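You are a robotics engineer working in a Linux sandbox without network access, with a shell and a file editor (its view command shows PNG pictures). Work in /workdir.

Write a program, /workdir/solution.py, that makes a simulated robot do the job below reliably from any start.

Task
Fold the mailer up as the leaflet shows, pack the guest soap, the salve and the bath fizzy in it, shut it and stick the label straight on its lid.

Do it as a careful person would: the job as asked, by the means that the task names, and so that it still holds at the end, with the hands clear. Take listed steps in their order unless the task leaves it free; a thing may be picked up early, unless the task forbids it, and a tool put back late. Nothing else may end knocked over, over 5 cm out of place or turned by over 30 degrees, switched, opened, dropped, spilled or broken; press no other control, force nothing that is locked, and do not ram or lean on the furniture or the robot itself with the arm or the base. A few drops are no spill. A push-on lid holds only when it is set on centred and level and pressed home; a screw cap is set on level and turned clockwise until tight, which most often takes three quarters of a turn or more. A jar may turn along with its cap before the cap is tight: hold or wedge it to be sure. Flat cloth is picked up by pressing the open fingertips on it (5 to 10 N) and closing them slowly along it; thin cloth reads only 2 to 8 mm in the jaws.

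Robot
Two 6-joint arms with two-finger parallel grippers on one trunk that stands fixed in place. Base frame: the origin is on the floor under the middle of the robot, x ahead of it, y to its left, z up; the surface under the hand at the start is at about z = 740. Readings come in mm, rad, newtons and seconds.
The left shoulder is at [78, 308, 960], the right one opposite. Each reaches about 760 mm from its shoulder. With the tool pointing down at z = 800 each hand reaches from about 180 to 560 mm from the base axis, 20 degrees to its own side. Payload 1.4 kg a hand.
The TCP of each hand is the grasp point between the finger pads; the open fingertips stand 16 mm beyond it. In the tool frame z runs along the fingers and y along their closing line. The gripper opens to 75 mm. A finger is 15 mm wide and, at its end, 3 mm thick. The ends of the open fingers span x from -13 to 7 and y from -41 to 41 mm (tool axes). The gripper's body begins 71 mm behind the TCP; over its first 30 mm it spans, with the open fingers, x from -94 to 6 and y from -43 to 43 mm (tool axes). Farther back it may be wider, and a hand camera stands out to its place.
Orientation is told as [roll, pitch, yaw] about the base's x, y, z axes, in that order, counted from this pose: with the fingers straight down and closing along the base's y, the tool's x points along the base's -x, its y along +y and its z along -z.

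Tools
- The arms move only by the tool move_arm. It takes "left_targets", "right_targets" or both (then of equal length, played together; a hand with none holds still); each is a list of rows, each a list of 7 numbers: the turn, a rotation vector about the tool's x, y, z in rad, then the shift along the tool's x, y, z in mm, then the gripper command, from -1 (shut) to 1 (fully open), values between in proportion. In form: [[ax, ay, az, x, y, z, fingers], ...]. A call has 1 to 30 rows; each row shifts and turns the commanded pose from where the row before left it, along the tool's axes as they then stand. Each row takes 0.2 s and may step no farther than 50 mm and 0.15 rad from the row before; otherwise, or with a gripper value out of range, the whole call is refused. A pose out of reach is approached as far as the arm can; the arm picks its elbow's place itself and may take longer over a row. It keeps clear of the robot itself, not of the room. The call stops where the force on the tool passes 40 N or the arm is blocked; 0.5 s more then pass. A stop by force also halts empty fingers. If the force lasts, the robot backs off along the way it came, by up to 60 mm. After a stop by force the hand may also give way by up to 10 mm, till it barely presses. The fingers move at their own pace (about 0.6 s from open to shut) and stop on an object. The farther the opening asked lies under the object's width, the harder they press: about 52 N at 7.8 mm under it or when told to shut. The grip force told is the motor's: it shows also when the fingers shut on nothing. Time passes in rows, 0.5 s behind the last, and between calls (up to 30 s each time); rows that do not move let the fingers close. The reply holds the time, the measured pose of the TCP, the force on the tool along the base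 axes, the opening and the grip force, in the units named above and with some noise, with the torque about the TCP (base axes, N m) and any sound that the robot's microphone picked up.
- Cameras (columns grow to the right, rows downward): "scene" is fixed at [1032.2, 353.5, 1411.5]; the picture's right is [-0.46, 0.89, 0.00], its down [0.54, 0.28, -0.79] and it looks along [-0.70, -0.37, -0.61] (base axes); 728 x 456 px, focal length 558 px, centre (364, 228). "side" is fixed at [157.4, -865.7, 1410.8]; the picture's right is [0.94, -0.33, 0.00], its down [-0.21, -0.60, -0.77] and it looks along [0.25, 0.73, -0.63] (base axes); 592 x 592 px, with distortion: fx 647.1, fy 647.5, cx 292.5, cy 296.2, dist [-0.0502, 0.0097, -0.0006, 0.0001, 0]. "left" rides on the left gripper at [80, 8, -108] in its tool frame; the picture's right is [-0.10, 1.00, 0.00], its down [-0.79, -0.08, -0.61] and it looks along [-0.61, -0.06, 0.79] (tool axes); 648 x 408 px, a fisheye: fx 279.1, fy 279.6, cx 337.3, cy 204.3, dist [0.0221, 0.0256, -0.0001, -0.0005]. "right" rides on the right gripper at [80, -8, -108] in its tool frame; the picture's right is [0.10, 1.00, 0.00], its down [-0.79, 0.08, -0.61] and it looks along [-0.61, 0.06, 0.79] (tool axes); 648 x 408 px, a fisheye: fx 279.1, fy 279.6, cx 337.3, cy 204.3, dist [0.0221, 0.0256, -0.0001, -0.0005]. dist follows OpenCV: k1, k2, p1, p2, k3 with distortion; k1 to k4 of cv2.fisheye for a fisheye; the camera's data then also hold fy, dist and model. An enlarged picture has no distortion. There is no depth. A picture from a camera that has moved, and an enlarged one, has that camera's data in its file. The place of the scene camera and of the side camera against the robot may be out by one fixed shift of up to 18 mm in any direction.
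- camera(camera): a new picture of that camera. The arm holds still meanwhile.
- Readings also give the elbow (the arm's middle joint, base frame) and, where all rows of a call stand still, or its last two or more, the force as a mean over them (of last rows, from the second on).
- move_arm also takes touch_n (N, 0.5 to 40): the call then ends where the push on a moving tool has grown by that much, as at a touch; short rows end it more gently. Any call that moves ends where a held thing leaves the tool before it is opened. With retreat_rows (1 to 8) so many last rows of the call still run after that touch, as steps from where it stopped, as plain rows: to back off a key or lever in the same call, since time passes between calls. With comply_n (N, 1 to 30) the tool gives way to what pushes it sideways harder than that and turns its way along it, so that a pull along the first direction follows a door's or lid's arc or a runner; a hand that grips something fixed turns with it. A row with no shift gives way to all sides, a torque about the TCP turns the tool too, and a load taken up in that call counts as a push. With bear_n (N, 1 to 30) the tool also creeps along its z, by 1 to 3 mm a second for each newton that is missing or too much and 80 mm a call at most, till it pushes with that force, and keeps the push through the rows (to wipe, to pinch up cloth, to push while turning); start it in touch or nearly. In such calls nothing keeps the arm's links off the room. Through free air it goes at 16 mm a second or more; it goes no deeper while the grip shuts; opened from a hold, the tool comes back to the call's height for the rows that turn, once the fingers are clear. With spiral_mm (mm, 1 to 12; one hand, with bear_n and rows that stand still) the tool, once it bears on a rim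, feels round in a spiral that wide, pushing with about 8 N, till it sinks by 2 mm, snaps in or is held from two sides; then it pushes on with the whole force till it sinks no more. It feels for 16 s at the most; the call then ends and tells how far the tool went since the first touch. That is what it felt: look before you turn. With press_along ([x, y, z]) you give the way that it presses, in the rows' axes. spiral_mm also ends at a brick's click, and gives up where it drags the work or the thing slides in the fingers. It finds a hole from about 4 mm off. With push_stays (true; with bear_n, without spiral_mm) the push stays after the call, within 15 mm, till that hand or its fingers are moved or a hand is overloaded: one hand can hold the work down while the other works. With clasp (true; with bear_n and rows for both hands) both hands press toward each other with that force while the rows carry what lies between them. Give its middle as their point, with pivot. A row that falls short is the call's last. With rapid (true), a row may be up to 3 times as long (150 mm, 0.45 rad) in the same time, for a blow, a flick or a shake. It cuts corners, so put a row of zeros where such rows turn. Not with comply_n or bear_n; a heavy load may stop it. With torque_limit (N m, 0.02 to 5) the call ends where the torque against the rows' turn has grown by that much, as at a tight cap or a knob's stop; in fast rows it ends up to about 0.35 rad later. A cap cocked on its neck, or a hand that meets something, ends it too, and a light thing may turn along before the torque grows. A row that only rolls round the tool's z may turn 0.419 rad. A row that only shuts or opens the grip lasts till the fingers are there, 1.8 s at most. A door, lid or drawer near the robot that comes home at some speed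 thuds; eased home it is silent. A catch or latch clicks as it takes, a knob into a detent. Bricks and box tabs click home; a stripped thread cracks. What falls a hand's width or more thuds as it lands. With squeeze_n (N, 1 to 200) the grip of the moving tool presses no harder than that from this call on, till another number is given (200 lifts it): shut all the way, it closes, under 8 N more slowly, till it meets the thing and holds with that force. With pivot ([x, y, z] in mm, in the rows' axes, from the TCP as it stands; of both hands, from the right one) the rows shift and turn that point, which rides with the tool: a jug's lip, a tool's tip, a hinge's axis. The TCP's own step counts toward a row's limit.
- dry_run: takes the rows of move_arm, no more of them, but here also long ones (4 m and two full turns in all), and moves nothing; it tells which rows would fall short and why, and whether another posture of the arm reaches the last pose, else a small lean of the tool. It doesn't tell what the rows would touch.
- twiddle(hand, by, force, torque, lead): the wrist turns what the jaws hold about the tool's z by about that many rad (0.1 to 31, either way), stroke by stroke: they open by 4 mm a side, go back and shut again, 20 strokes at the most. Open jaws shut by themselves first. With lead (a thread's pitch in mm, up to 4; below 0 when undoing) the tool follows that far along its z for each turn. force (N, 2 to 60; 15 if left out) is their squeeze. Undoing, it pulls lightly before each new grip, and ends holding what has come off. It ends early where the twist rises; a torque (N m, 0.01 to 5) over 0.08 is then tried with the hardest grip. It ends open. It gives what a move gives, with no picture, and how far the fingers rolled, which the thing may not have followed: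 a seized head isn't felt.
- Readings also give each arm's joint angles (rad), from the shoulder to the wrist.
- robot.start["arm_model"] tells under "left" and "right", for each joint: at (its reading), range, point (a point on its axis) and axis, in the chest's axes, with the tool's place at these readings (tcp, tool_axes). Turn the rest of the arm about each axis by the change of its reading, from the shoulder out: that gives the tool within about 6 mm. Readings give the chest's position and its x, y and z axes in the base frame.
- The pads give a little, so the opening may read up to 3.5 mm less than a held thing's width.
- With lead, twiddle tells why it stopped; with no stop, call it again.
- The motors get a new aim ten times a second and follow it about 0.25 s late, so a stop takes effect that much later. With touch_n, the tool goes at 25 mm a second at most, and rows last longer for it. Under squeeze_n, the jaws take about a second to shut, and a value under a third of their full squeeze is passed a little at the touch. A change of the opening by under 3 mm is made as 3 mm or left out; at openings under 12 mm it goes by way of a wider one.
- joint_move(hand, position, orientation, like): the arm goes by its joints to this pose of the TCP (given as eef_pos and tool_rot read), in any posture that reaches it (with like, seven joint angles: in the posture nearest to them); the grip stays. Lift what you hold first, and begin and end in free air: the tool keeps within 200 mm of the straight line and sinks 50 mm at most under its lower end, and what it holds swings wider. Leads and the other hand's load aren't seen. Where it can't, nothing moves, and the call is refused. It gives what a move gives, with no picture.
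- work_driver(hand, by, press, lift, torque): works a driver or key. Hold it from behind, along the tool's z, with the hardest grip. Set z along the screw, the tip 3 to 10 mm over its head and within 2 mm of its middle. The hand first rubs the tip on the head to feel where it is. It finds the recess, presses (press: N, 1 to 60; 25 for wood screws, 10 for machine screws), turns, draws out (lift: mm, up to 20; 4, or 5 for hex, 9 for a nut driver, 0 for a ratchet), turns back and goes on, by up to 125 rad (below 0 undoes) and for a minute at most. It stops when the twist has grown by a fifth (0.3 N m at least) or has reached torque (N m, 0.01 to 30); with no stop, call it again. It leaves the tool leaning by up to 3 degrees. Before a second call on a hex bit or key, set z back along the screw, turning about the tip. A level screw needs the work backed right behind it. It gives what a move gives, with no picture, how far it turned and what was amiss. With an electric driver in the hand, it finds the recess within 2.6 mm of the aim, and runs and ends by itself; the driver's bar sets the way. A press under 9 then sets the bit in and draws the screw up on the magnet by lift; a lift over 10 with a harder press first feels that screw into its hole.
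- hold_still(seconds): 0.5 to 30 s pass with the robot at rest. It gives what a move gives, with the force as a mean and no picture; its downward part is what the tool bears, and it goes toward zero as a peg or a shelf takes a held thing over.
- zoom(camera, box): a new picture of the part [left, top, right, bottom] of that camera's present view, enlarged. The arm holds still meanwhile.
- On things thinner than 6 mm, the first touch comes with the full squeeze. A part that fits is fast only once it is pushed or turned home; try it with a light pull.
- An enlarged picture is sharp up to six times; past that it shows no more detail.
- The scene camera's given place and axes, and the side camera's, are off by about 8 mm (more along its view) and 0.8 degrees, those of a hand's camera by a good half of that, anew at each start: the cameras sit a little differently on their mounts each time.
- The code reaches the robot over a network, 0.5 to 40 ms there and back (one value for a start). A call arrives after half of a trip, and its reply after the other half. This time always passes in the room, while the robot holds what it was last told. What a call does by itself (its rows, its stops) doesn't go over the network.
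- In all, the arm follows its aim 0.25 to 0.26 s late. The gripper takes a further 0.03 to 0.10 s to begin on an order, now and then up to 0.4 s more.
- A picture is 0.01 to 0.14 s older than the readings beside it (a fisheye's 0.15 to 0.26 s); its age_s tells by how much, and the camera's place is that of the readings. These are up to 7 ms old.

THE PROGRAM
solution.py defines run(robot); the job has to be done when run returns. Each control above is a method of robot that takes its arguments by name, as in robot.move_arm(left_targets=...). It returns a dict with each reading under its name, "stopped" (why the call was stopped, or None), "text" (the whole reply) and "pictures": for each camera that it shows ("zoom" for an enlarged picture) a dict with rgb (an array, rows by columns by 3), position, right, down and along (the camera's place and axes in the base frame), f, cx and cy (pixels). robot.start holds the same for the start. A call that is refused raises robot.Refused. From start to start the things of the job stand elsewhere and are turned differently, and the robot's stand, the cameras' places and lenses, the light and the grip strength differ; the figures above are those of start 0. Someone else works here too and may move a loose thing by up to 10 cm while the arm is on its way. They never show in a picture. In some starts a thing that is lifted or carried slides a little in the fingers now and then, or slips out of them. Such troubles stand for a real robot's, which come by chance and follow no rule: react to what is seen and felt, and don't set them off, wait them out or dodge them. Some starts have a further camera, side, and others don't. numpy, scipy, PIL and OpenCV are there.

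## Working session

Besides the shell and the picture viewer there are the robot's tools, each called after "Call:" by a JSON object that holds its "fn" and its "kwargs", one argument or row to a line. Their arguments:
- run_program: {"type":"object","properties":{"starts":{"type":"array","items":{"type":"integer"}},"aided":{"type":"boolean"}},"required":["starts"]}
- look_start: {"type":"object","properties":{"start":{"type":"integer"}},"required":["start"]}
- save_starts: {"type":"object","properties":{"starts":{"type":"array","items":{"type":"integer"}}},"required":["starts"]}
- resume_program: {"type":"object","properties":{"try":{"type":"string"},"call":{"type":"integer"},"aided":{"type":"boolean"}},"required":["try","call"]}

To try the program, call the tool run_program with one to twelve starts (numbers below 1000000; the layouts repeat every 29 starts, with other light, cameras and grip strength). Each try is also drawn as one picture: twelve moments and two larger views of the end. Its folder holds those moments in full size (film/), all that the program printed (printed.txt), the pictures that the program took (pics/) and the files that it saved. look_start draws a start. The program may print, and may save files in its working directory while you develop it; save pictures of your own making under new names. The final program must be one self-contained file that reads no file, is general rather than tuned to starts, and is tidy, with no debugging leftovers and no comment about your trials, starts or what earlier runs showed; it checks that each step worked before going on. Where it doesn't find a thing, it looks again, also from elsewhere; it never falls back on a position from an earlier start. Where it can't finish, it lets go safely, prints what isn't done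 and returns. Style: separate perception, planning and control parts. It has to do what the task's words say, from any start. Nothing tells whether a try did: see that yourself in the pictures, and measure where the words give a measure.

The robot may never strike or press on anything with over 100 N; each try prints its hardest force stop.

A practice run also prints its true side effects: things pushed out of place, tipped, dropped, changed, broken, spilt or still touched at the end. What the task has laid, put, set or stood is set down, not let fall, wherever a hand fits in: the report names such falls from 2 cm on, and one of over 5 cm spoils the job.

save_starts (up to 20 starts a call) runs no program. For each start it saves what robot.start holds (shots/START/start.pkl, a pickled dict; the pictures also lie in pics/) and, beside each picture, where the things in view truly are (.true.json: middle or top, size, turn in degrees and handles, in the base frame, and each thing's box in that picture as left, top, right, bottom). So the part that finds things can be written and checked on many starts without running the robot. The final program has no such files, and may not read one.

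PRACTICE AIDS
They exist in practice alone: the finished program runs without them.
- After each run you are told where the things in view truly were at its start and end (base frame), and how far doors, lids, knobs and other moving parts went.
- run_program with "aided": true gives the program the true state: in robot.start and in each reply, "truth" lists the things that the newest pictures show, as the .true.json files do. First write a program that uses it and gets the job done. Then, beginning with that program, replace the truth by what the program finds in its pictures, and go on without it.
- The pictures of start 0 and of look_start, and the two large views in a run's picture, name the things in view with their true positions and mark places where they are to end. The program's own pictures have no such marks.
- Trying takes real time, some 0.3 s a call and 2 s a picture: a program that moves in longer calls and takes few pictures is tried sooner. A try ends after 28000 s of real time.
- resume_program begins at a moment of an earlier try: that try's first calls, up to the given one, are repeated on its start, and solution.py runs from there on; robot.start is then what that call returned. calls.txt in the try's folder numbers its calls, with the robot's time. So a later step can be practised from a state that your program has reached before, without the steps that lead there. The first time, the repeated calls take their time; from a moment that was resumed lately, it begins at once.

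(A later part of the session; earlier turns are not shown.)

```bash
cd /workdir && wc -l src/*.py exp/dev.py && cat src/00_head.py src/10_mailer.py
```

```text
  103 src/00_head.py
   72 src/10_mailer.py
  148 src/20_arm.py
  216 src/30_view.py
  105 src/32_things.py
   69 src/40_plan.py
  107 src/42_room.py
  334 src/45_folds.py
   44 src/46_goods.py
   44 src/47_pack.py
   68 src/48_places.py
  138 src/50_control.py
  211 src/60_job.py
  167 exp/dev.py
 1826 total
"""Fold a gift mailer, pack it, shut it and label it.

Lengths are in mm.  A pose is a 4 x 4 matrix.  A hand's pose is that of its fingertips, with the
tool's axes.  The box frame lies on the table under the middle of the mailer's bottom, with X to
the right and Y towards the lid.
"""
import contextlib
import copy
import functools
import itertools

import cv2
import numpy as np
from scipy import ndimage
from scipy.optimize import least_squares, minimize
from scipy.spatial.distance import cdist

TABLE_Z = 740.0
HANDS = ("left", "right")
SIDE = {"left": -1, "right": 1}
OTHER = {"left": "right", "right": "left"}
RIGHTWARD, FORWARD, DOWN = np.diag([1.0, -1.0, -1.0])


class Failure(Exception):
    """A step that could not be done."""


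# ======================================================================================
# Geometry
# ======================================================================================

def unit(v):
    v = np.asarray(v, float)
    return v / (np.linalg.norm(v, axis=-1, keepdims=True) + 1e-12)


def sind(degrees):
    return np.sin(np.radians(degrees))


def cosd(degrees):
    return np.cos(np.radians(degrees))


def rotation(vector):
    return cv2.Rodrigues(np.asarray(vector, float))[0]


def rotation_vector(matrix):
    axis = np.array([matrix[2, 1] - matrix[1, 2], matrix[0, 2] - matrix[2, 0],
                     matrix[1, 0] - matrix[0, 1]]) / 2
    sine = np.linalg.norm(axis)
    return axis * np.arctan2(sine, (np.trace(matrix) - 1) / 2) / max(sine, 1e-12)


def pose(position=(0, 0, 0), axes=None):
    result = np.eye(4)
    result[:3, 3] = position
    if axes is not None:
        result[:3, :3] = axes
    return result


def inverse(frame):
    return pose(-frame[:3, :3].T @ frame[:3, 3], frame[:3, :3].T)


def apply(frame, points):
    return np.asarray(points, float) @ frame[:3, :3].T + frame[:3, 3]


def on_table(x, y, yaw):
    """The frame that lies on the table at x, y, turned by yaw degrees."""
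    return pose((x, y, TABLE_Z), rotation((0, 0, np.radians(yaw))))


def place_of(frame):
    """x, y and yaw of a frame that lies on the table."""
    return np.array([frame[0, 3], frame[1, 3], np.degrees(np.arctan2(frame[1, 0], frame[0, 0]))])


def turn_about(point, axis, degrees):
    axes = rotation(unit(axis) * np.radians(degrees))
    return pose(point - axes @ np.asarray(point, float), axes)


def blend(first, second, share):
    turn = rotation_vector(first[:3, :3].T @ second[:3, :3])
    return pose(first[:3, 3] + share * (second[:3, 3] - first[:3, 3]),
                first[:3, :3] @ rotation(share * turn))


def separation(first, second):
    """Distance (mm) and angle (rad) between two poses."""
    return (np.linalg.norm(first[:3, 3] - second[:3, 3]),
            np.linalg.norm(rotation_vector(first[:3, :3].T @ second[:3, :3])))


def arc(x, y, radius, start, end, count=5):
    return [(x + radius * cosd(a), y + radius * sind(a)) for a in np.linspace(start, end, count)]


# ======================================================================================
# The mailer: its panels as they lie in the flat blank
# ======================================================================================

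CARD, DOUBLE_WALL = 3.0, 9.8
GOODS = {"guest soap": (35, 24, 24), "salve": (24, 24, 22), "bath fizzy": (24, 24, 22)}  # half sides, height
LABEL_HEIGHT, TRAY_FLOOR = 75.0, 5.0


class Panel:
    """A stiff piece of the blank; it rises about a crease through `hinge` on its parent."""

    def __init__(self, parent, hinge, outward, outline):
        self.parent = parent
        self.hinge = np.array([*hinge, CARD / 2])
        self.axis = np.cross([*outward, 0], [0, 0, 1.0])
        self.outline = np.array(outline, float)

    def samples(self, step=16):
        """Points that are spread evenly over the panel."""
        low, high = self.outline.min(0), self.outline.max(0)
        xs, ys = (np.linspace(a, b, 2 + int((b - a) / step)) for a, b in zip(low, high))
        return [(x, y, CARD / 2) for x in xs for y in ys
                if cv2.pointPolygonTest(self.outline.astype(np.float32), (x, y), True) > -4]


def make_panels():
    def both_halves(half):
        return half + [(-x, y) for x, y in half[::-1] if abs(x) > 1e-6]

    panels = {
        "bottom": Panel(None, (0, 0), (0, 1), both_halves([(98, -56.5), (98, 56.5)])),
        "front": Panel("bottom", (0, -56.5), (0, -1),
                       both_halves(arc(0, -114.3, 11, 90, 0) + [(95, -114.3), (95, -56.5)])),
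        "back": Panel("bottom", (0, 56.5), (0, 1), both_halves([(95, 56.5), (95, 114.3)])),
        "lid": Panel("back", (0, 114.3), (0, 1), both_halves([(87, 114.3), (87, 223)])),
        "tuck": Panel("lid", (0, 223), (0, 1), both_halves([(82, 223)] + arc(60, 252, 22, 0, 90))),
    }
    ear = [(95, 59.5), (142, 59.5), (147, 64.5), (147, 96), (122, 110), (95, 112)]
    wings = [
        ("front ear", "front", 95, [(x, -y) for x, y in ear[::-1]]),
        ("back ear", "back", 95, ear),
        ("outer", "bottom", 98, [(98, -56.5), (101, -57.7), (156, -57.7), (156, 57.7),
                                 (101, 57.7), (98, 56.5)]),
        ("top", "{} outer", 156, [(156, -54), (163, -54), (163, 54), (156, 54)]),
        ("inner", "{} top", 163, [(163, -54), (218.5, -50.5), (218.5, 50.5), (163, 54)]),
        ("flap", "lid", 87, [(87, 116), (95, 117.5), (105, 123), (115, 132.5), (125, 145.5),
                             (135, 162), (135, 199), (87, 216)]),
    ]
    for hand, side in SIDE.items():
        for name, parent, crease, outline in wings:
            panels[f"{hand} {name}"] = Panel(parent.format(hand), (side * crease, 0), (side, 0),
                                             [(side * x, y) for x, y in outline[::side]])
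    return panels


PANELS = make_panels()
SLOTS = [np.array([(89, 18), (93.5, 18), (93.5, 41), (89, 41)]) * (sx, sy)
         for sx in (-1, 1) for sy in (-1, 1)]


def panel_frames(angles):
    """Where each panel of the flat blank is carried by the given crease angles (degrees)."""
    frames = {"bottom": np.eye(4)}
    for name, panel in PANELS.items():
        if panel.parent:
            frames[name] = frames[panel.parent] @ turn_about(panel.hinge, panel.axis,
                                                             angles.get(name, 0.0))
    return frames
```

```bash
cd /workdir && cat src/20_arm.py src/30_view.py
```

```text
# ======================================================================================
# The arms: kinematics, and what lies between their readings and the truth
# ======================================================================================

JOINT_LOW = np.array([-2.583, -1.536, 0.36, -1.536, 0.2, -2.059])    # short of a straight elbow or wrist
JOINT_HIGH = np.array([3.019, 2.059, 3.054, 1.536, 3.107, 2.059])
JOINT_STIFFNESS = np.array([240.0, 300.0, 280.0, 30.0, 18.0, 15.0])
JOINT_LEVER = np.array([350.0, 300.0, 280.0, 200.0, 170.0, 130.0])   # about how far the hand goes per rad
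SHOULDER = np.array([60.0, -300.0, 960.0])
UPPER_ARM, FOREARM, FOREARM_BEND, WRIST_LINK = 264.0, 252.24, 0.2402, 74.3
TIP_FROM_TCP = np.array([0.0, 0.0, 16.0])
TIP_CORNER = np.array([5.6, 0.0, -0.4])    # the outermost point of the shut fingers, as their camera sees them
TIP_FROM_WRIST = np.array([44.0, 0.0, 166.1]) + TIP_FROM_TCP
FULL_GAP, TIP_WIDTH, TIP_THICKNESS = 75.0, 12.0, 2.5
MIRROR = np.diag([1.0, -1.0, 1.0, 1.0])


def as_right(hand, frame):
    """The left arm is the mirror image of the right one."""
    return MIRROR @ frame @ MIRROR if hand == "left" else frame


def joint_angles(hand, tip):
    """The six joint angles for a fingertip pose; the elbow is straight where it is too far."""
    tip = as_right(hand, tip)
    across, _, along = tip[:3, :3].T
    wrist = apply(tip, -TIP_FROM_WRIST) - SHOULDER
    outward = unit([wrist[0], wrist[1], 0])
    normal = np.array([-outward[1], outward[0], 0])
    pitch = np.arctan2(along @ outward, along[2]) % (2 * np.pi)
    swivel = np.cos(pitch) * outward - [0, 0, np.sin(pitch)]
    reach = wrist @ outward - WRIST_LINK * np.sin(pitch) - 20
    height = wrist[2] - WRIST_LINK * np.cos(pitch)
    elbow = np.arccos(np.clip((reach ** 2 + height ** 2 - UPPER_ARM ** 2 - FOREARM ** 2)
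                              / (2 * UPPER_ARM * FOREARM), -1, 1))
    shoulder = np.arctan2(reach, height) - np.arctan2(FOREARM * np.sin(elbow),
                                                      UPPER_ARM + FOREARM * np.cos(elbow))
    return np.array([np.arctan2(outward[1], outward[0]), shoulder, elbow + FOREARM_BEND,
                     pitch - shoulder - elbow - FOREARM_BEND,
                     np.pi / 2 - np.arcsin(np.clip(along @ normal, -1, 1)),
                     np.arctan2(-swivel @ tip[:3, 1], swivel @ across)])


def joint_margin(hand, tip):
    """How far (rad) the nearest joint is from its end; below zero the pose is out of reach."""
    angles = joint_angles(hand, tip)
    return min((angles - JOINT_LOW).min(), (JOINT_HIGH - angles).min())


def arm_chain(angles):
    """Fingertip pose of the right arm, and a point on and the direction of each joint's axis."""
    links = ((0, 0, 0), (20, 0, 0), (0, 0, UPPER_ARM), (-60, 0, 245), (0, 0, WRIST_LINK), (0, 0, 0))
    point, axes, points, directions = SHOULDER, np.eye(3), [], []
    for link, axis, angle in zip(links, (2, 1, 1, 1, 0, 2), angles - [0, 0, 0, 0, np.pi / 2, 0]):
        point = point + axes @ link
        points.append(point)
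        directions.append(axes[:, axis])
        axes = axes @ rotation(np.eye(3)[axis] * angle)
    return pose(point + axes @ TIP_FROM_WRIST, axes), np.array(points), np.array(directions)


def within_reach(hand, tip):
    """This pose, or the nearest one that the joints allow."""
    angles = np.clip(joint_angles(hand, tip), JOINT_LOW + 0.01, JOINT_HIGH - 0.01)
    return as_right(hand, arm_chain(angles)[0])


def gravity_torques(angles):
    """Roughly what the arm's own weight puts on each joint (N m)."""
    tip, points, directions = arm_chain(angles)
    centres = np.array([points[0], points[1:3].mean(0), points[2:4].mean(0),
                        points[4] - 50 * directions[4], points[4], apply(tip, (-44, 0, -116))])
    weights = np.triu(np.tile([0, 13.7, 9.8, 4.5, 3.9, 5.9], (6, 1)))
    moments = (weights @ centres - weights.sum(1)[:, None] * points) / 1000
    return moments[:, 0] * directions[:, 1] - moments[:, 1] * directions[:, 0]


def pushing(hand, tip, force):
    """The pose to aim at so that the soft joints make fingertips held at `tip` exert `force`."""
    angles = joint_angles(hand, tip)
    rest, points, directions = arm_chain(angles)
    levers = np.cross(directions, rest[:3, 3] - points) / 1000
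    torques = levers @ (np.asarray(force) * (1, SIDE[hand], 1))
    return tip @ as_right(hand, inverse(rest) @ arm_chain(angles + torques / JOINT_STIFFNESS)[0])


class ArmModel:
    """Joint offsets, sag and play of one arm, and how its base and its camera really sit."""

    SPREAD = np.r_[0.5, 1, 1, 4, 3, 3,                 # joint offsets, degrees
                   0.01, 0.1, 0.15, 0.5, 0.5, 0.01,    # sag, degrees per N m
                   0.01, 0.01, 0.01, 0.25, 0.25, 0.01, # play, degrees
                   15, 15, 10, 0.4, 0.4, 0.4,          # base, mm and degrees
                   3, 3, 3, 0.5, 0.5, 0.5]             # camera, mm and degrees

    def __init__(self, hand, mount):
        self.hand = hand
        self.mount = mount
        self.errors = np.zeros(len(self.SPREAD))

    def tip_at(self, angles, torques):
        offset, sag, play, base, _ = self.errors.reshape(5, 6)
        tip = arm_chain(angles + np.radians(offset + sag * torques + play * np.tanh(torques / 0.1)))[0]
        tilt = rotation(np.radians(base[3:]))
        return as_right(self.hand, pose(SHOULDER - tilt @ SHOULDER + base[:3], tilt) @ tip)

    def camera_on(self, tip):
        slip = self.errors[-6:]
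        return tip @ self.mount @ pose(slip[:3], rotation(np.radians(slip[3:])))

    def true_pose(self, read):
        angles = joint_angles(self.hand, read)
        nominal = as_right(self.hand, arm_chain(angles)[0])
        return read @ inverse(nominal) @ self.tip_at(angles, gravity_torques(angles))

    def read_pose(self, true):
        read = true
        for _ in range(4):
            read = read @ inverse(self.true_pose(read)) @ true
        return read


def calibrate(models, sightings, tip_rays, blank):
    """Fit the arm models to (hand, read pose, camera pose in the box frame) triples.

    Returns the blank's frame and the root mean square of what is left unexplained (mm).
    """
    postures = [joint_angles(hand, read) for hand, read, _ in sightings]
    torques = [gravity_torques(angles) for angles in postures]

    def misfit(x):
        for hand, share in zip(HANDS, x[3:].reshape(2, -1)):
            models[hand].errors = share * ArmModel.SPREAD
        box, rows = on_table(*x[:3]), []
        for (hand, _, seen), angles, torque in zip(sightings, postures, torques):
            gap = inverse(box @ seen) @ models[hand].camera_on(models[hand].tip_at(angles, torque))
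            rows += [apply(gap, (0, 0, 150)) - (0, 0, 150), 150 * rotation_vector(gap[:3, :3])]
        rows += [300 * (unit(apply(inverse(models[hand].camera_on(np.eye(4))), TIP_CORNER)) - ray)
                 for hand, ray in tip_rays.items()]
        return np.r_[np.ravel(rows) / 0.4, x[3:]]

    best = np.r_[place_of(blank), np.zeros(2 * len(ArmModel.SPREAD))]
    for loss in ("soft_l1", "cauchy"):
        best = least_squares(misfit, best, loss=loss, f_scale=2, max_nfev=25, ftol=1e-4).x
    left_over = misfit(best)[:6 * len(sightings)] * 0.4
    return on_table(*best[:3]), float(np.sqrt(np.mean(left_over ** 2)))


# ======================================================================================
# Perception
# ======================================================================================

WOOD = np.array([175, 140, 89], np.float32)
# Hues, as 100 times the logarithms of red and of blue over green.
PALETTE = (("wood", (22, -45)), ("wood", (15, -31)), ("wood", (42, -48)), ("teal", (-55, -9)),
           ("green", (-14, -28)), ("pink", (33, -17)), ("white", (3, -8)))


class View:
    """A picture with its lens, and its camera's pose (x right, y down, z along the view)."""

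    def __init__(self, picture):
        self.rgb = np.asarray(picture["rgb"], np.float32)
        self.size = np.array(self.rgb.shape[1::-1])
        self.focal = np.array([picture["f"], picture.get("fy") or picture["f"]])
        self.centre = np.array([picture["cx"], picture["cy"]]) - 0.5
        self.model = picture.get("model")
        self.dist = np.array(picture.get("dist", ()), float)
        u, _, vt = np.linalg.svd(np.array([picture[k] for k in ("right", "down", "along")]).T)
        self.pose = pose(picture["position"], u @ vt)

    def fisheye_gain(self, angle):
        return 1 + sum(k * angle ** (2 * n + 2) for n, k in enumerate(self.dist))

    def pixels(self, points):
        local = apply(inverse(self.pose), points)
        if self.model == "fisheye":
            radius = np.linalg.norm(local[..., :2], axis=-1, keepdims=True) + 1e-9
            angle = np.arctan2(radius, local[..., 2:])
            flat = local[..., :2] / radius * angle * self.fisheye_gain(np.minimum(angle, 1.5))
        else:
            flat = local[..., :2] / np.maximum(local[..., 2:], 1.0)
            if self.dist.any():
                k1, k2, p1, p2, k3 = self.dist
                r2 = np.minimum((flat ** 2).sum(-1, keepdims=True), 1.5)
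                flat = (flat * (1 + k1 * r2 + k2 * r2 ** 2 + k3 * r2 ** 3
                                + 2 * (flat @ (p2, p1))[..., None]) + r2 * (p2, p1))
        return self.centre + self.focal * flat

    def local_rays(self, pixels):
        flat = (np.asarray(pixels, float).reshape(-1, 2) - self.centre) / self.focal
        if self.model == "fisheye":
            radius = np.linalg.norm(flat, axis=1, keepdims=True) + 1e-9
            angle = radius
            for _ in range(12):
                angle = radius / self.fisheye_gain(angle)
            return np.c_[flat / radius * np.sin(angle), np.cos(angle)]
        if self.dist.any():
            flat = cv2.undistortPoints(flat[:, None], np.eye(3), self.dist)[:, 0]
        return unit(np.c_[flat, np.ones(len(flat))])

    def on_level(self, pixels, z):
        """Where the rays through these pixels meet the level plane at height z."""
        rays = self.local_rays(pixels) @ self.pose[:3, :3].T
        return self.pose[:3, 3] + rays * ((z - self.pose[2, 3]) / np.minimum(rays[:, 2:], -0.02))

    def shows(self, pixels, border=3):
        inside = ((pixels >= border) & (pixels < self.size - border)).all(-1)
        if self.model == "fisheye":
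            inside &= np.linalg.norm((pixels - self.centre) / self.focal, axis=-1) < 1.13
        return inside

    def colours(self):
        """The name of each pixel's colour."""
        rgb = cv2.GaussianBlur(self.rgb, (0, 0), 0.8) + 4
        hues = 100 * np.log(rgb[..., ::2] / rgb[..., 1:2])
        names, centres = zip(*PALETTE)
        colours = np.array(names)[cdist(hues.reshape(-1, 2), centres).argmin(1)].reshape(hues.shape[:2])
        colours[(colours == "white") & (rgb[..., 1] < 128)] = "grey"
        colours[rgb[..., 1] < np.where(np.isin(colours, ("grey", "wood")), 55, 22)] = "black"
        return colours

    def evidence(self, inside, outside):
        """1 where a pixel has a colour of the thing, -1 where it has one of its background."""
        return np.isin(self.colours, inside.split()).astype(np.float32) - np.isin(self.colours, outside.split())


def sample(image, pixels):
    """Interpolated values of an image at a two-dimensional array of pixels."""
    pixels = np.asarray(pixels, np.float32)
    return cv2.remap(image, pixels[..., 0], pixels[..., 1], cv2.INTER_LINEAR)


def is_teal(rgb):
    red, green, blue = np.moveaxis(rgb, -1, 0)
    return (green > 1.2 * red) & (blue > 1.12 * red) & (green - red > 9) & (blue > 0.8 * green)


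def is_wood(rgb):
    red, green, blue = np.moveaxis(rgb, -1, 0)
    return (red > 1.25 * blue) & (red > 1.03 * green) & (green > 1.05 * blue) & (red > 45)


def white_balance(view):
    """The gains that give the wooden table its usual colour in a camera's pictures."""
    pixels = view.pixels(table_grid(10)[30:58, 35:115])
    colours = sample(view.rgb, pixels)[view.shows(pixels)]
    return WOOD / np.median(np.vstack([WOOD, colours[is_wood(colours)]]), 0)


class Outline:
    """Signed distance from the edge of the flat blank, in the box frame."""

    ORIGIN, SCALE = np.array([-330, -220]), 4

    def __init__(self):
        mask = np.zeros((620 * self.SCALE, 660 * self.SCALE), np.uint8)
        shapes = [(panel.outline, 1) for panel in PANELS.values()] + [(slot, 0) for slot in SLOTS]
        for shape, value in shapes:
            corners = np.round((shape - self.ORIGIN) * self.SCALE * 16).astype(np.int32)
            cv2.fillPoly(mask, [corners], value, shift=4)
        inside, outside = (cv2.distanceTransform(m, cv2.DIST_L2, 0) for m in (mask, 1 - mask))
        self.field = cv2.GaussianBlur(np.where(mask, 1 - inside, outside), (0, 0), 1) / self.SCALE

    def distance(self, points):
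        cells = (points[..., :2] - self.ORIGIN) * self.SCALE
        return ndimage.map_coordinates(self.field, [cells[..., 1], cells[..., 0]], order=1,
                                       mode="nearest", output=float)


OUTLINE = Outline()


def table_grid(step, z=TABLE_Z):
    x, y = np.meshgrid(np.arange(0, 900, step), np.arange(-750, 750, step), indexing="ij")
    return np.stack([x, y, np.full(x.shape, z)], -1).astype(float)


def find_shape(views, colours, distance, height=0.0, yaws=(0,), allowed=lambda x, y: True):
    """Where, roughly, a level shape lies that has this signed distance function, and how well it shows (up to 1)."""
    step, half = 5, 60
    grid = table_grid(step, TABLE_Z + height)
    votes, weights = 0.0, 1e-3
    for view in views:
        pixels, rays = view.pixels(grid), grid - view.pose[:3, 3]
        weight = view.shows(pixels) * view.focal.prod() * np.abs(rays[..., 2]) / np.linalg.norm(rays, axis=-1) ** 3
        votes, weights = votes + weight * sample(view.evidence(*colours), pixels), weights + weight
    votes = np.pad(votes / weights, half).astype(np.float32)
    offsets = step * np.stack(np.mgrid[-half:half + 1, -half:half + 1], -1)
    best = (None, -np.inf)
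    for yaw in yaws:
        distances = distance(offsets @ on_table(0, 0, yaw)[:2, :2])
        inside, around = distances < 0, (distances > 5) & (distances < 25)
        template = (inside / inside.sum() - around / around.sum()).astype(np.float32) / 2
        scores = cv2.matchTemplate(votes, template, cv2.TM_CCORR) * allowed(grid[..., 0], grid[..., 1])
        cell = np.unravel_index(scores.argmax(), scores.shape)
        if scores[cell] > best[1]:
            best = (on_table(*grid[cell][:2], yaw), scores[cell])
    return best


def find_blank(views):
    return find_shape(views, ("teal", "wood"), OUTLINE.distance, yaws=range(-180, 180, 3))


def fingertip_ray(views, mount):
    """The direction in which a hand's camera sees the corner of its shut fingers, which are dark in every picture."""
    view = views[0]
    window = view.pixels(apply(view.pose @ inverse(mount), TIP_CORNER)) + np.mgrid[-30:30:0.25, -30:30:0.25].T
    brightest = np.max([sample(view.rgb[..., 1], window) for view in views], 0)
    dark = window[brightest < np.percentile(brightest, (3, 75)).mean()]
    top = dark[:, 1].min()
    return view.local_rays((dark[dark[:, 1] < top + 3, 0].mean(), top))[0]


def teal_borders(view):
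    """Subpixel points where teal card ends against the wooden table."""
    image = cv2.GaussianBlur(view.rgb, (0, 0), 0.6)
    teal = is_teal(image).astype(np.uint8)
    contours = [c[:, 0] for c in cv2.findContours(teal, cv2.RETR_LIST, cv2.CHAIN_APPROX_NONE)[0]
                if len(c) > 30]
    if not contours:
        return np.zeros((0, 2))
    points = np.vstack(contours)
    slope = np.stack(np.gradient(cv2.GaussianBlur(teal.astype(np.float32), (0, 0), 1.5))[::-1], -1)
    normals = -unit(slope[points[:, 1], points[:, 0]])
    steps = np.arange(-4, 9.01, 0.5)
    colours = sample(image, points[:, None] + steps[:, None] * normals[:, None])
    beyond = colours[:, -4:].mean(1)
    cool = colours[..., 1:].sum(-1) - colours[..., 0] * (beyond[:, 1:].sum(-1) / (beyond[:, 0] + 1e-3))[:, None]
    cool /= np.maximum(cool[:, :3].mean(1, keepdims=True), 1.0)
    rows, cross = np.arange(len(points)), np.argmax(cool < 0.5, 1)
    before, after = cool[rows, cross - 1], cool[rows, cross]
    shift = steps[cross - 1] + 0.5 * (before - 0.5) / np.maximum(before - after, 1e-6)
    return (points + shift[:, None] * normals)[is_wood(beyond) & (cross > 3) & (cross < 14)]


def locate_camera(view, blank):
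    """The camera's pose in the frame of the flat blank, or None if the outline does not fit."""
    borders = teal_borders(view)
    if len(borders) < 200:
        return None
    rays, guess = view.local_rays(borders), inverse(blank) @ view.pose
    reach = np.linalg.norm(guess[:3, 3])

    def moved(x):
        return pose(guess[:3, 3] + x[:3], rotation(x[3:] / reach) @ guess[:3, :3])

    def misfit(x, stiffness):
        camera = moved(x)
        directions = rays @ camera[:3, :3].T
        ranges = (CARD - camera[2, 3]) / np.minimum(directions[:, 2], -0.05)
        distances = OUTLINE.distance(camera[:3, 3] + directions * ranges[:, None])
        return np.r_[distances * np.median(ranges) / ranges, stiffness * x]

    x = np.zeros(6)
    for tolerance, stiffness in ((10, 1), (3, 0.3), (1, 0.03), (0.4, 0.003)):
        x = least_squares(misfit, x, loss="cauchy", f_scale=tolerance, args=(stiffness,),
                          max_nfev=30).x
    fitting = np.abs(misfit(x, 0)[:-6]) < 1.2
    return moved(x) if fitting.sum() > 200 and fitting.mean() > 0.55 else None
```

```bash
cd /workdir && cat src/32_things.py src/40_plan.py src/42_room.py
```

```text
def rim(corners, z, step=12.0):
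    """Points along a level polygon, so close that a fisheye doesn't bend the lines between them."""
    corners = np.asarray(corners, float)
    points = np.vstack([np.linspace(a, b, 1 + int(np.linalg.norm(b - a) / step), endpoint=False)
                        for a, b in zip(corners, np.roll(corners, -1, 0))])
    return np.c_[points, np.full(len(points), z)]


def rectangle(x, y):
    return [(x, y), (-x, y), (-x, -y), (x, -y)]


class Silhouette:
    """Tells how well a body, given as rims, covers what has its colours in some pictures."""

    def __init__(self, views, colours):
        self.views = [(view, view.evidence(*colours)) for view in views]

    def covered(self, rims):
        points, ends = np.vstack(rims), np.cumsum([len(points) for points in rims])[:-1]
        for view, evidence in self.views:
            mask = np.zeros(evidence.shape, np.uint8)
            for pixels in np.split(np.round(16 * view.pixels(points)).astype(np.int32), ends):
                cv2.fillPoly(mask, [pixels], 1, shift=4)
            yield evidence[mask.view(bool)]

    def score(self, rims):
        return sum(values.sum() for values in self.covered(rims))

    def share(self, rims):
        """How much of what the body covers, but for what hides it, has its colours."""
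        values = np.concatenate(list(self.covered(rims)))
        return (values > 0).sum() / max(np.count_nonzero(values), len(values) / 3, 100)


def climb(merit, start, steps, halvings=4):
    """The top of a function, found by steps along each axis that get ever shorter."""
    best, top = np.array(start, float), merit(np.array(start, float))
    for scale in 0.5 ** np.arange(halvings + 1):
        origin = None
        while origin is not best:
            origin = best
            for step in [*np.diag(steps), *-np.diag(steps), None]:
                trial = 2 * best - origin if step is None else best + scale * step
                value = merit(trial)
                if value > top:
                    best, top = trial, value
    return best


def moved(frame, x, y, turn):
    return frame @ pose((x, y, 0), rotation((0, 0, np.radians(turn))))


DISC = arc(0, 0, 24, 0, 345, 24)
LOOKS = {"guest soap": (("pink white grey", "wood"), [rim(rectangle(35, 24), z) for z in range(0, 25, 3)]),
         "salve": (("white grey", "wood"), [rim(DISC, 22)]),
         "bath fizzy": (("green", "wood"), [rim(DISC, z) for z in range(1, 23, 3)]),
         "label": (("white", "wood grey black"), [rim(rectangle(30, 45), 0)])}


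def fit_thing(views, name, guess, turns=(0,)):
    """A good's or the label's frame, from its outline near a guess; None if it doesn't show there."""
    colours, rims = LOOKS[name]
    silhouette = Silhouette(views, colours)

    def body(change):
        return [apply(moved(guess, *change), points) for points in rims]

    def merit(change):
        return silhouette.score(body(change))

    best = max((climb(merit, (0, 0, turn), (8, 8, 8)) for turn in turns), key=merit)
    return moved(guess, *best) if silhouette.share(body(best)) > 0.7 else None


def find_goods(views):
    """The frames of those goods that the pictures show on the tray's side of the table."""
    goods = {}
    for name, colour, radius in (("bath fizzy", "green", 22), ("guest soap", "pink", 40), ("salve", "white", 20)):
        def allowed(x, y):
            spans = [np.hypot(x - frame[0, 3], y - frame[1, 3]) for frame in goods.values()]
            return np.all([y > 0, y < 520, x > 130, x < 780, *((span > 40) & (span < 260) for span in spans)], 0)

        guess, _ = find_shape(views, (colour, "wood"), lambda points: np.linalg.norm(points, axis=-1) - radius,
                              TRAY_FLOOR + 20, allowed=allowed)
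        frame = fit_thing(views, name, guess @ pose((0, 0, TRAY_FLOOR)), (0, 45, 90, 135) if name == "guest soap" else (0,))
        if frame is not None:
            goods[name] = frame
    return goods


def find_label(views):
    guess, _ = find_shape(views, ("white", "grey black"), lambda points: box_distance(points, 0, (30, 45)),
                          LABEL_HEIGHT, range(-150, -29, 10), lambda x, y: (y < -200) & (y > -650) & (x > 200) & (x < 730))
    return fit_thing(views, "label", guess @ pose((0, 0, LABEL_HEIGHT)))


def find_leaflet(views, blank):
    """The frame at the foot of the white board that stands behind the blank."""
    far = apply(blank, PANELS["tuck"].samples)[:, 0].max()
    return find_shape(views, ("white grey", "wood"), lambda points: box_distance(points, (0, 15), (205, 15)),
                      yaws=range(-110, -69, 2), allowed=lambda x, y: (x > far - 20) & (np.abs(y - blank[1, 3]) < 250))[0]


# ======================================================================================
# Planning
# ======================================================================================

OVERFOLD = 142.0    # card that is held this far over springs back to nearly square
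SETTING_TIME = 5.0  # s for which a crease is held bent
DRAG_EXCESS = 1.3   # fingertips creep on the card that they drag
THRUST = 12.0       # N against a cut edge, so that friction can lift it
ELBOW_ROOM = 25.0   # what an arm keeps free around it on its way
FORK = 40.0         # opening of a hand that has one finger under a panel and one over it


def sprung_back(degrees):
    """Where a crease comes to rest after it was held at this angle."""
    return 0.61 * degrees - 3.5


def grip(position, heading=-90.0, lean=(0.0, 0.0)):
    """A fingertip pose.

    With the fingers straight down, `heading` is the direction (degrees from X) in which the
    camera stands out; the hand is then leant over its tips by `lean` degrees towards X and Y.
    """
    upright = np.array([[cosd(heading), sind(heading), 0], [sind(heading), -cosd(heading), 0],
                        [0, 0, -1]]).T
    return pose(position, rotation(np.radians([-lean[1], lean[0], 0])) @ upright)


def rest_pose(hand):
    return grip((290, -SIDE[hand] * 310, TABLE_Z + 220), 180)


def survey_poses(hand, blank):
    """Varied poses from which a hand's camera sees most of the flat blank."""
    side = SIDE[hand]
    x, y, _ = apply(blank, (0, 30, 0))
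    frame = on_table(np.clip(x, 320, 420), y, -90)
    wishes = [(0, 30, 150, 0, (0, 0)), (60, 20, 105, 0, (40, 0)), (90, -10, 105, 60, (35, -10)),
              (0, -10, 115, 110, (10, 10)), (-40, 10, 105, 50, (-15, 0)), (0, 40, 110, 10, (0, -25)),
              (90, 30, 105, -50, (15, -10)), (60, 0, 110, -30, (20, 20)), (-30, 10, 105, 20, (30, 10))]
    poses = []
    for aside, ahead, up, turn, lean in wishes:
        for back in range(0, 200, 20):
            wish = frame @ grip((side * (aside + back), ahead - 0.6 * back, up), -90 + side * turn,
                                (side * lean[0], lean[1]))
            if joint_margin(hand, wish) > 0.2:
                poses.append(wish)
                break
    return poses


def viewing_pose(room, hand, point, obstacles, height=150):
    """A pose, about this far over the table, from which a hand's camera looks down on a point."""
    def merit(choice):
        back, turn, pitch = choice
        tip = tip_for(*choice)
        space = min(room.margin(hand, tip), gap_between(arm_balls(hand, joint_angles(hand, tip), 0.0), obstacles))
        off_axis = np.degrees(np.arccos(unit(apply(inverse(tip), point) - (85, 0, -124)) @ (-0.45, 0, 0.89)))
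        return 3 * min(space, 25) - back / 10 - abs(turn) / 10 - max(off_axis - 8, 0)

    def tip_for(back, turn, pitch):
        heading = homeward + turn
        direction = np.array([cosd(heading), sind(heading)])
        return grip((*point[:2] + back * direction, TABLE_Z + height), heading, pitch * direction)

    homeward = np.degrees(np.arctan2(*(SHOULDER * (1, SIDE[hand], 1) - point)[1::-1]))
    return tip_for(*max(itertools.product(range(-40, 241, 40), (0, -45, 45, -90, 90), range(-20, 31, 10)), key=merit))


HAND_BALLS = np.array([(86, -8, -131, 21), (40, -8, -135, 8), (-50, 0, -58, 14), (-44, 0, -135, 30),
                       (-44, 0, -175, 34), *((x, y, -92, 14) for x in (-84, -44, -4) for y in (-33, 33))])
FINGER_BALLS = np.array([(0, 0, -5, 6), (-6, 0, -18, 11), (-4, 4, -38, 10), (-29, 4, -38, 10), (-6, 10, -62, 14),
                         (-42, 8, -60, 14), (-75, 10, -74, 14)])


def arm_balls(hand, angles, opening=None, bare=0.0):
    """Balls (x, y, z, radius) that fill an arm; with an opening also its fingers, but for `bare` mm."""
    tip, joints, axes = arm_chain(angles)
    balls = HAND_BALLS if opening is None else np.vstack(
        [HAND_BALLS] + [(FINGER_BALLS + (0, opening / 2, 0, 0)) * (1, side, 1, 1) for side in (-1, 1)])
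    balls = balls[balls[:, 2] < -bare]
    forearm = joints[3] + np.outer((0, 60, 120, 180), rotation(FOREARM_BEND * axes[2]) @ unit(joints[2] - joints[3]))
    centres = np.vstack([apply(tip, balls[:, :3]), joints[4] - 58 * axes[4], joints[2], forearm])
    return np.c_[centres * (1, SIDE[hand], 1), np.r_[balls[:, 3], 38, 45, 46, 36, 36, 36]]


def mailer_points(angles):
    frames = panel_frames(angles)
    return np.vstack([apply(frames[name], panel.samples) for name, panel in PANELS.items()])


def mailer_balls(box, angles):
    """Small balls that cover the mailer."""
    return np.pad(apply(box, mailer_points(angles)), ((0, 0), (0, 1)), constant_values=CARD)


def other_arm_balls(hand, tip, opening):
    """Balls round an arm as the other one has to see it: the robot keeps its arms well apart."""
    return arm_balls(hand, joint_angles(hand, tip), opening) + (0, 0, 0, 10)


def gap_between(balls, others):
    return (cdist(balls[:, :3], others[:, :3]) - balls[:, 3:] - others[:, 3]).min()


def box_distance(points, centre, half):
    beyond = np.abs(points - centre) - half
    return np.linalg.norm(np.maximum(beyond, 0), axis=-1) + np.minimum(beyond.max(-1), 0)


class Room:
    """What stands around the mailer, as blocks: each a frame, a middle in it and half its size."""

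    def __init__(self):
        self.blocks = {"trunk": (np.eye(4), (0, 0, 821), (157, 440, 33)),
                       "unexplored": (on_table(0, 0, 0), 0, (2000, 2000, 70))}
        self.table_edge = 0.0

    def furnish(self, label, goods, leaflet):
        """The label lies on its feeder, and the goods on a tray beyond which the arms don't go."""
        soap, salve, fizzy = (goods[name][:2, 3] for name in GOODS)
        tray = on_table(*(0.4 * soap + 0.3 * salve + 0.3 * fizzy), np.degrees(np.arctan2(*(soap - fizzy)[::-1])) - 106)
        limit = max(410, *apply(tray, [(x, y, 0) for x in (-85, 85) for y in (-110, 110)])[:, 1] + 20)
        self.blocks = {"trunk": self.blocks["trunk"], "tray": (tray, 0, (85, 110, 15)),
                       "feeder": (label, (0, 38, -LABEL_HEIGHT), (60, 60, 76)), "label": (label, 0, (30, 45, 1)),
                       "leaflet": (leaflet @ turn_about((0, 0, 0), RIGHTWARD, -20), (0, 200, 0), (900, 200, 400)),
                       "beyond": (on_table(0, limit + 500, 0), 0, (2000, 500, 2000))}
        self.blocks |= {name: (goods[name], 0, size) for name, size in GOODS.items()}

    def clearance(self, points):
        return np.min([box_distance((points - frame[:3, 3]) @ frame[:3, :3], middle, half)
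                       for frame, middle, half in self.blocks.values()], 0)

    def free(self, balls):
        return (np.minimum(self.clearance(balls[:, :3]), balls[:, 2] - TABLE_Z) - balls[:, 3]).min()

    def margin(self, hand, tip, opening=None):
        """How much room (mm) an arm has at this pose; a degree to a joint's end counts as 2 mm."""
        angles = joint_angles(hand, tip)
        ends = 2 * np.degrees(np.r_[angles - JOINT_LOW, JOINT_HIGH - angles].min())
        if ends < 0:
            return ends - separation(as_right(hand, arm_chain(angles)[0]), tip)[0]
        if opening is not None:
            ends = min(ends, self.clearance(finger_edges(tip, opening)).min() + 10)
        return min(self.free(arm_balls(hand, angles)), ends)

    def route(self, hand, start, goal, opening, obstacles):
        """Poses on a short way through the joints' space that keeps off the room and the obstacles."""
        def clearance(angles):
            balls = arm_balls(hand, angles, opening)
            return min(self.free(balls), gap_between(balls, obstacles))

        def steps(*corners):
            return np.vstack([np.linspace(a, b, 2 + int(np.abs((b - a) * JOINT_LEVER).max() / 18))[1:]
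                              for a, b in zip(corners, corners[1:])])

        first, last = (joint_angles(hand, within_reach(hand, tip)) for tip in (start, goal))
        at_first, at_last = clearance(first), clearance(last)
        detours = np.random.default_rng(0).normal(size=(150, 6)) * np.linspace(0, 160, 150)[:, None] / JOINT_LEVER
        best, shortfall = None, np.inf
        for detour in detours:
            way = steps(first, *(np.clip(first + share * (last - first) + detour, JOINT_LOW + 0.1, JOINT_HIGH - 0.05)
                                 for share in (0.2, 0.8)), last)
            count, worst = np.arange(len(way)), 0.0
            wanted = np.minimum(ELBOW_ROOM, np.minimum(at_first + 2 * count, at_last + 2 * count[::-1]) - 2)
            for index in np.argsort(count % 5, kind="stable"):
                worst = max(worst, wanted[index] - clearance(way[index]))
                if worst >= shortfall:
                    break
            else:
                best, shortfall = way, worst
                if worst == 0:
                    break
        return [as_right(hand, arm_chain(angles)[0]) for angles in best[-3::-2][::-1]] + [goal], shortfall
```

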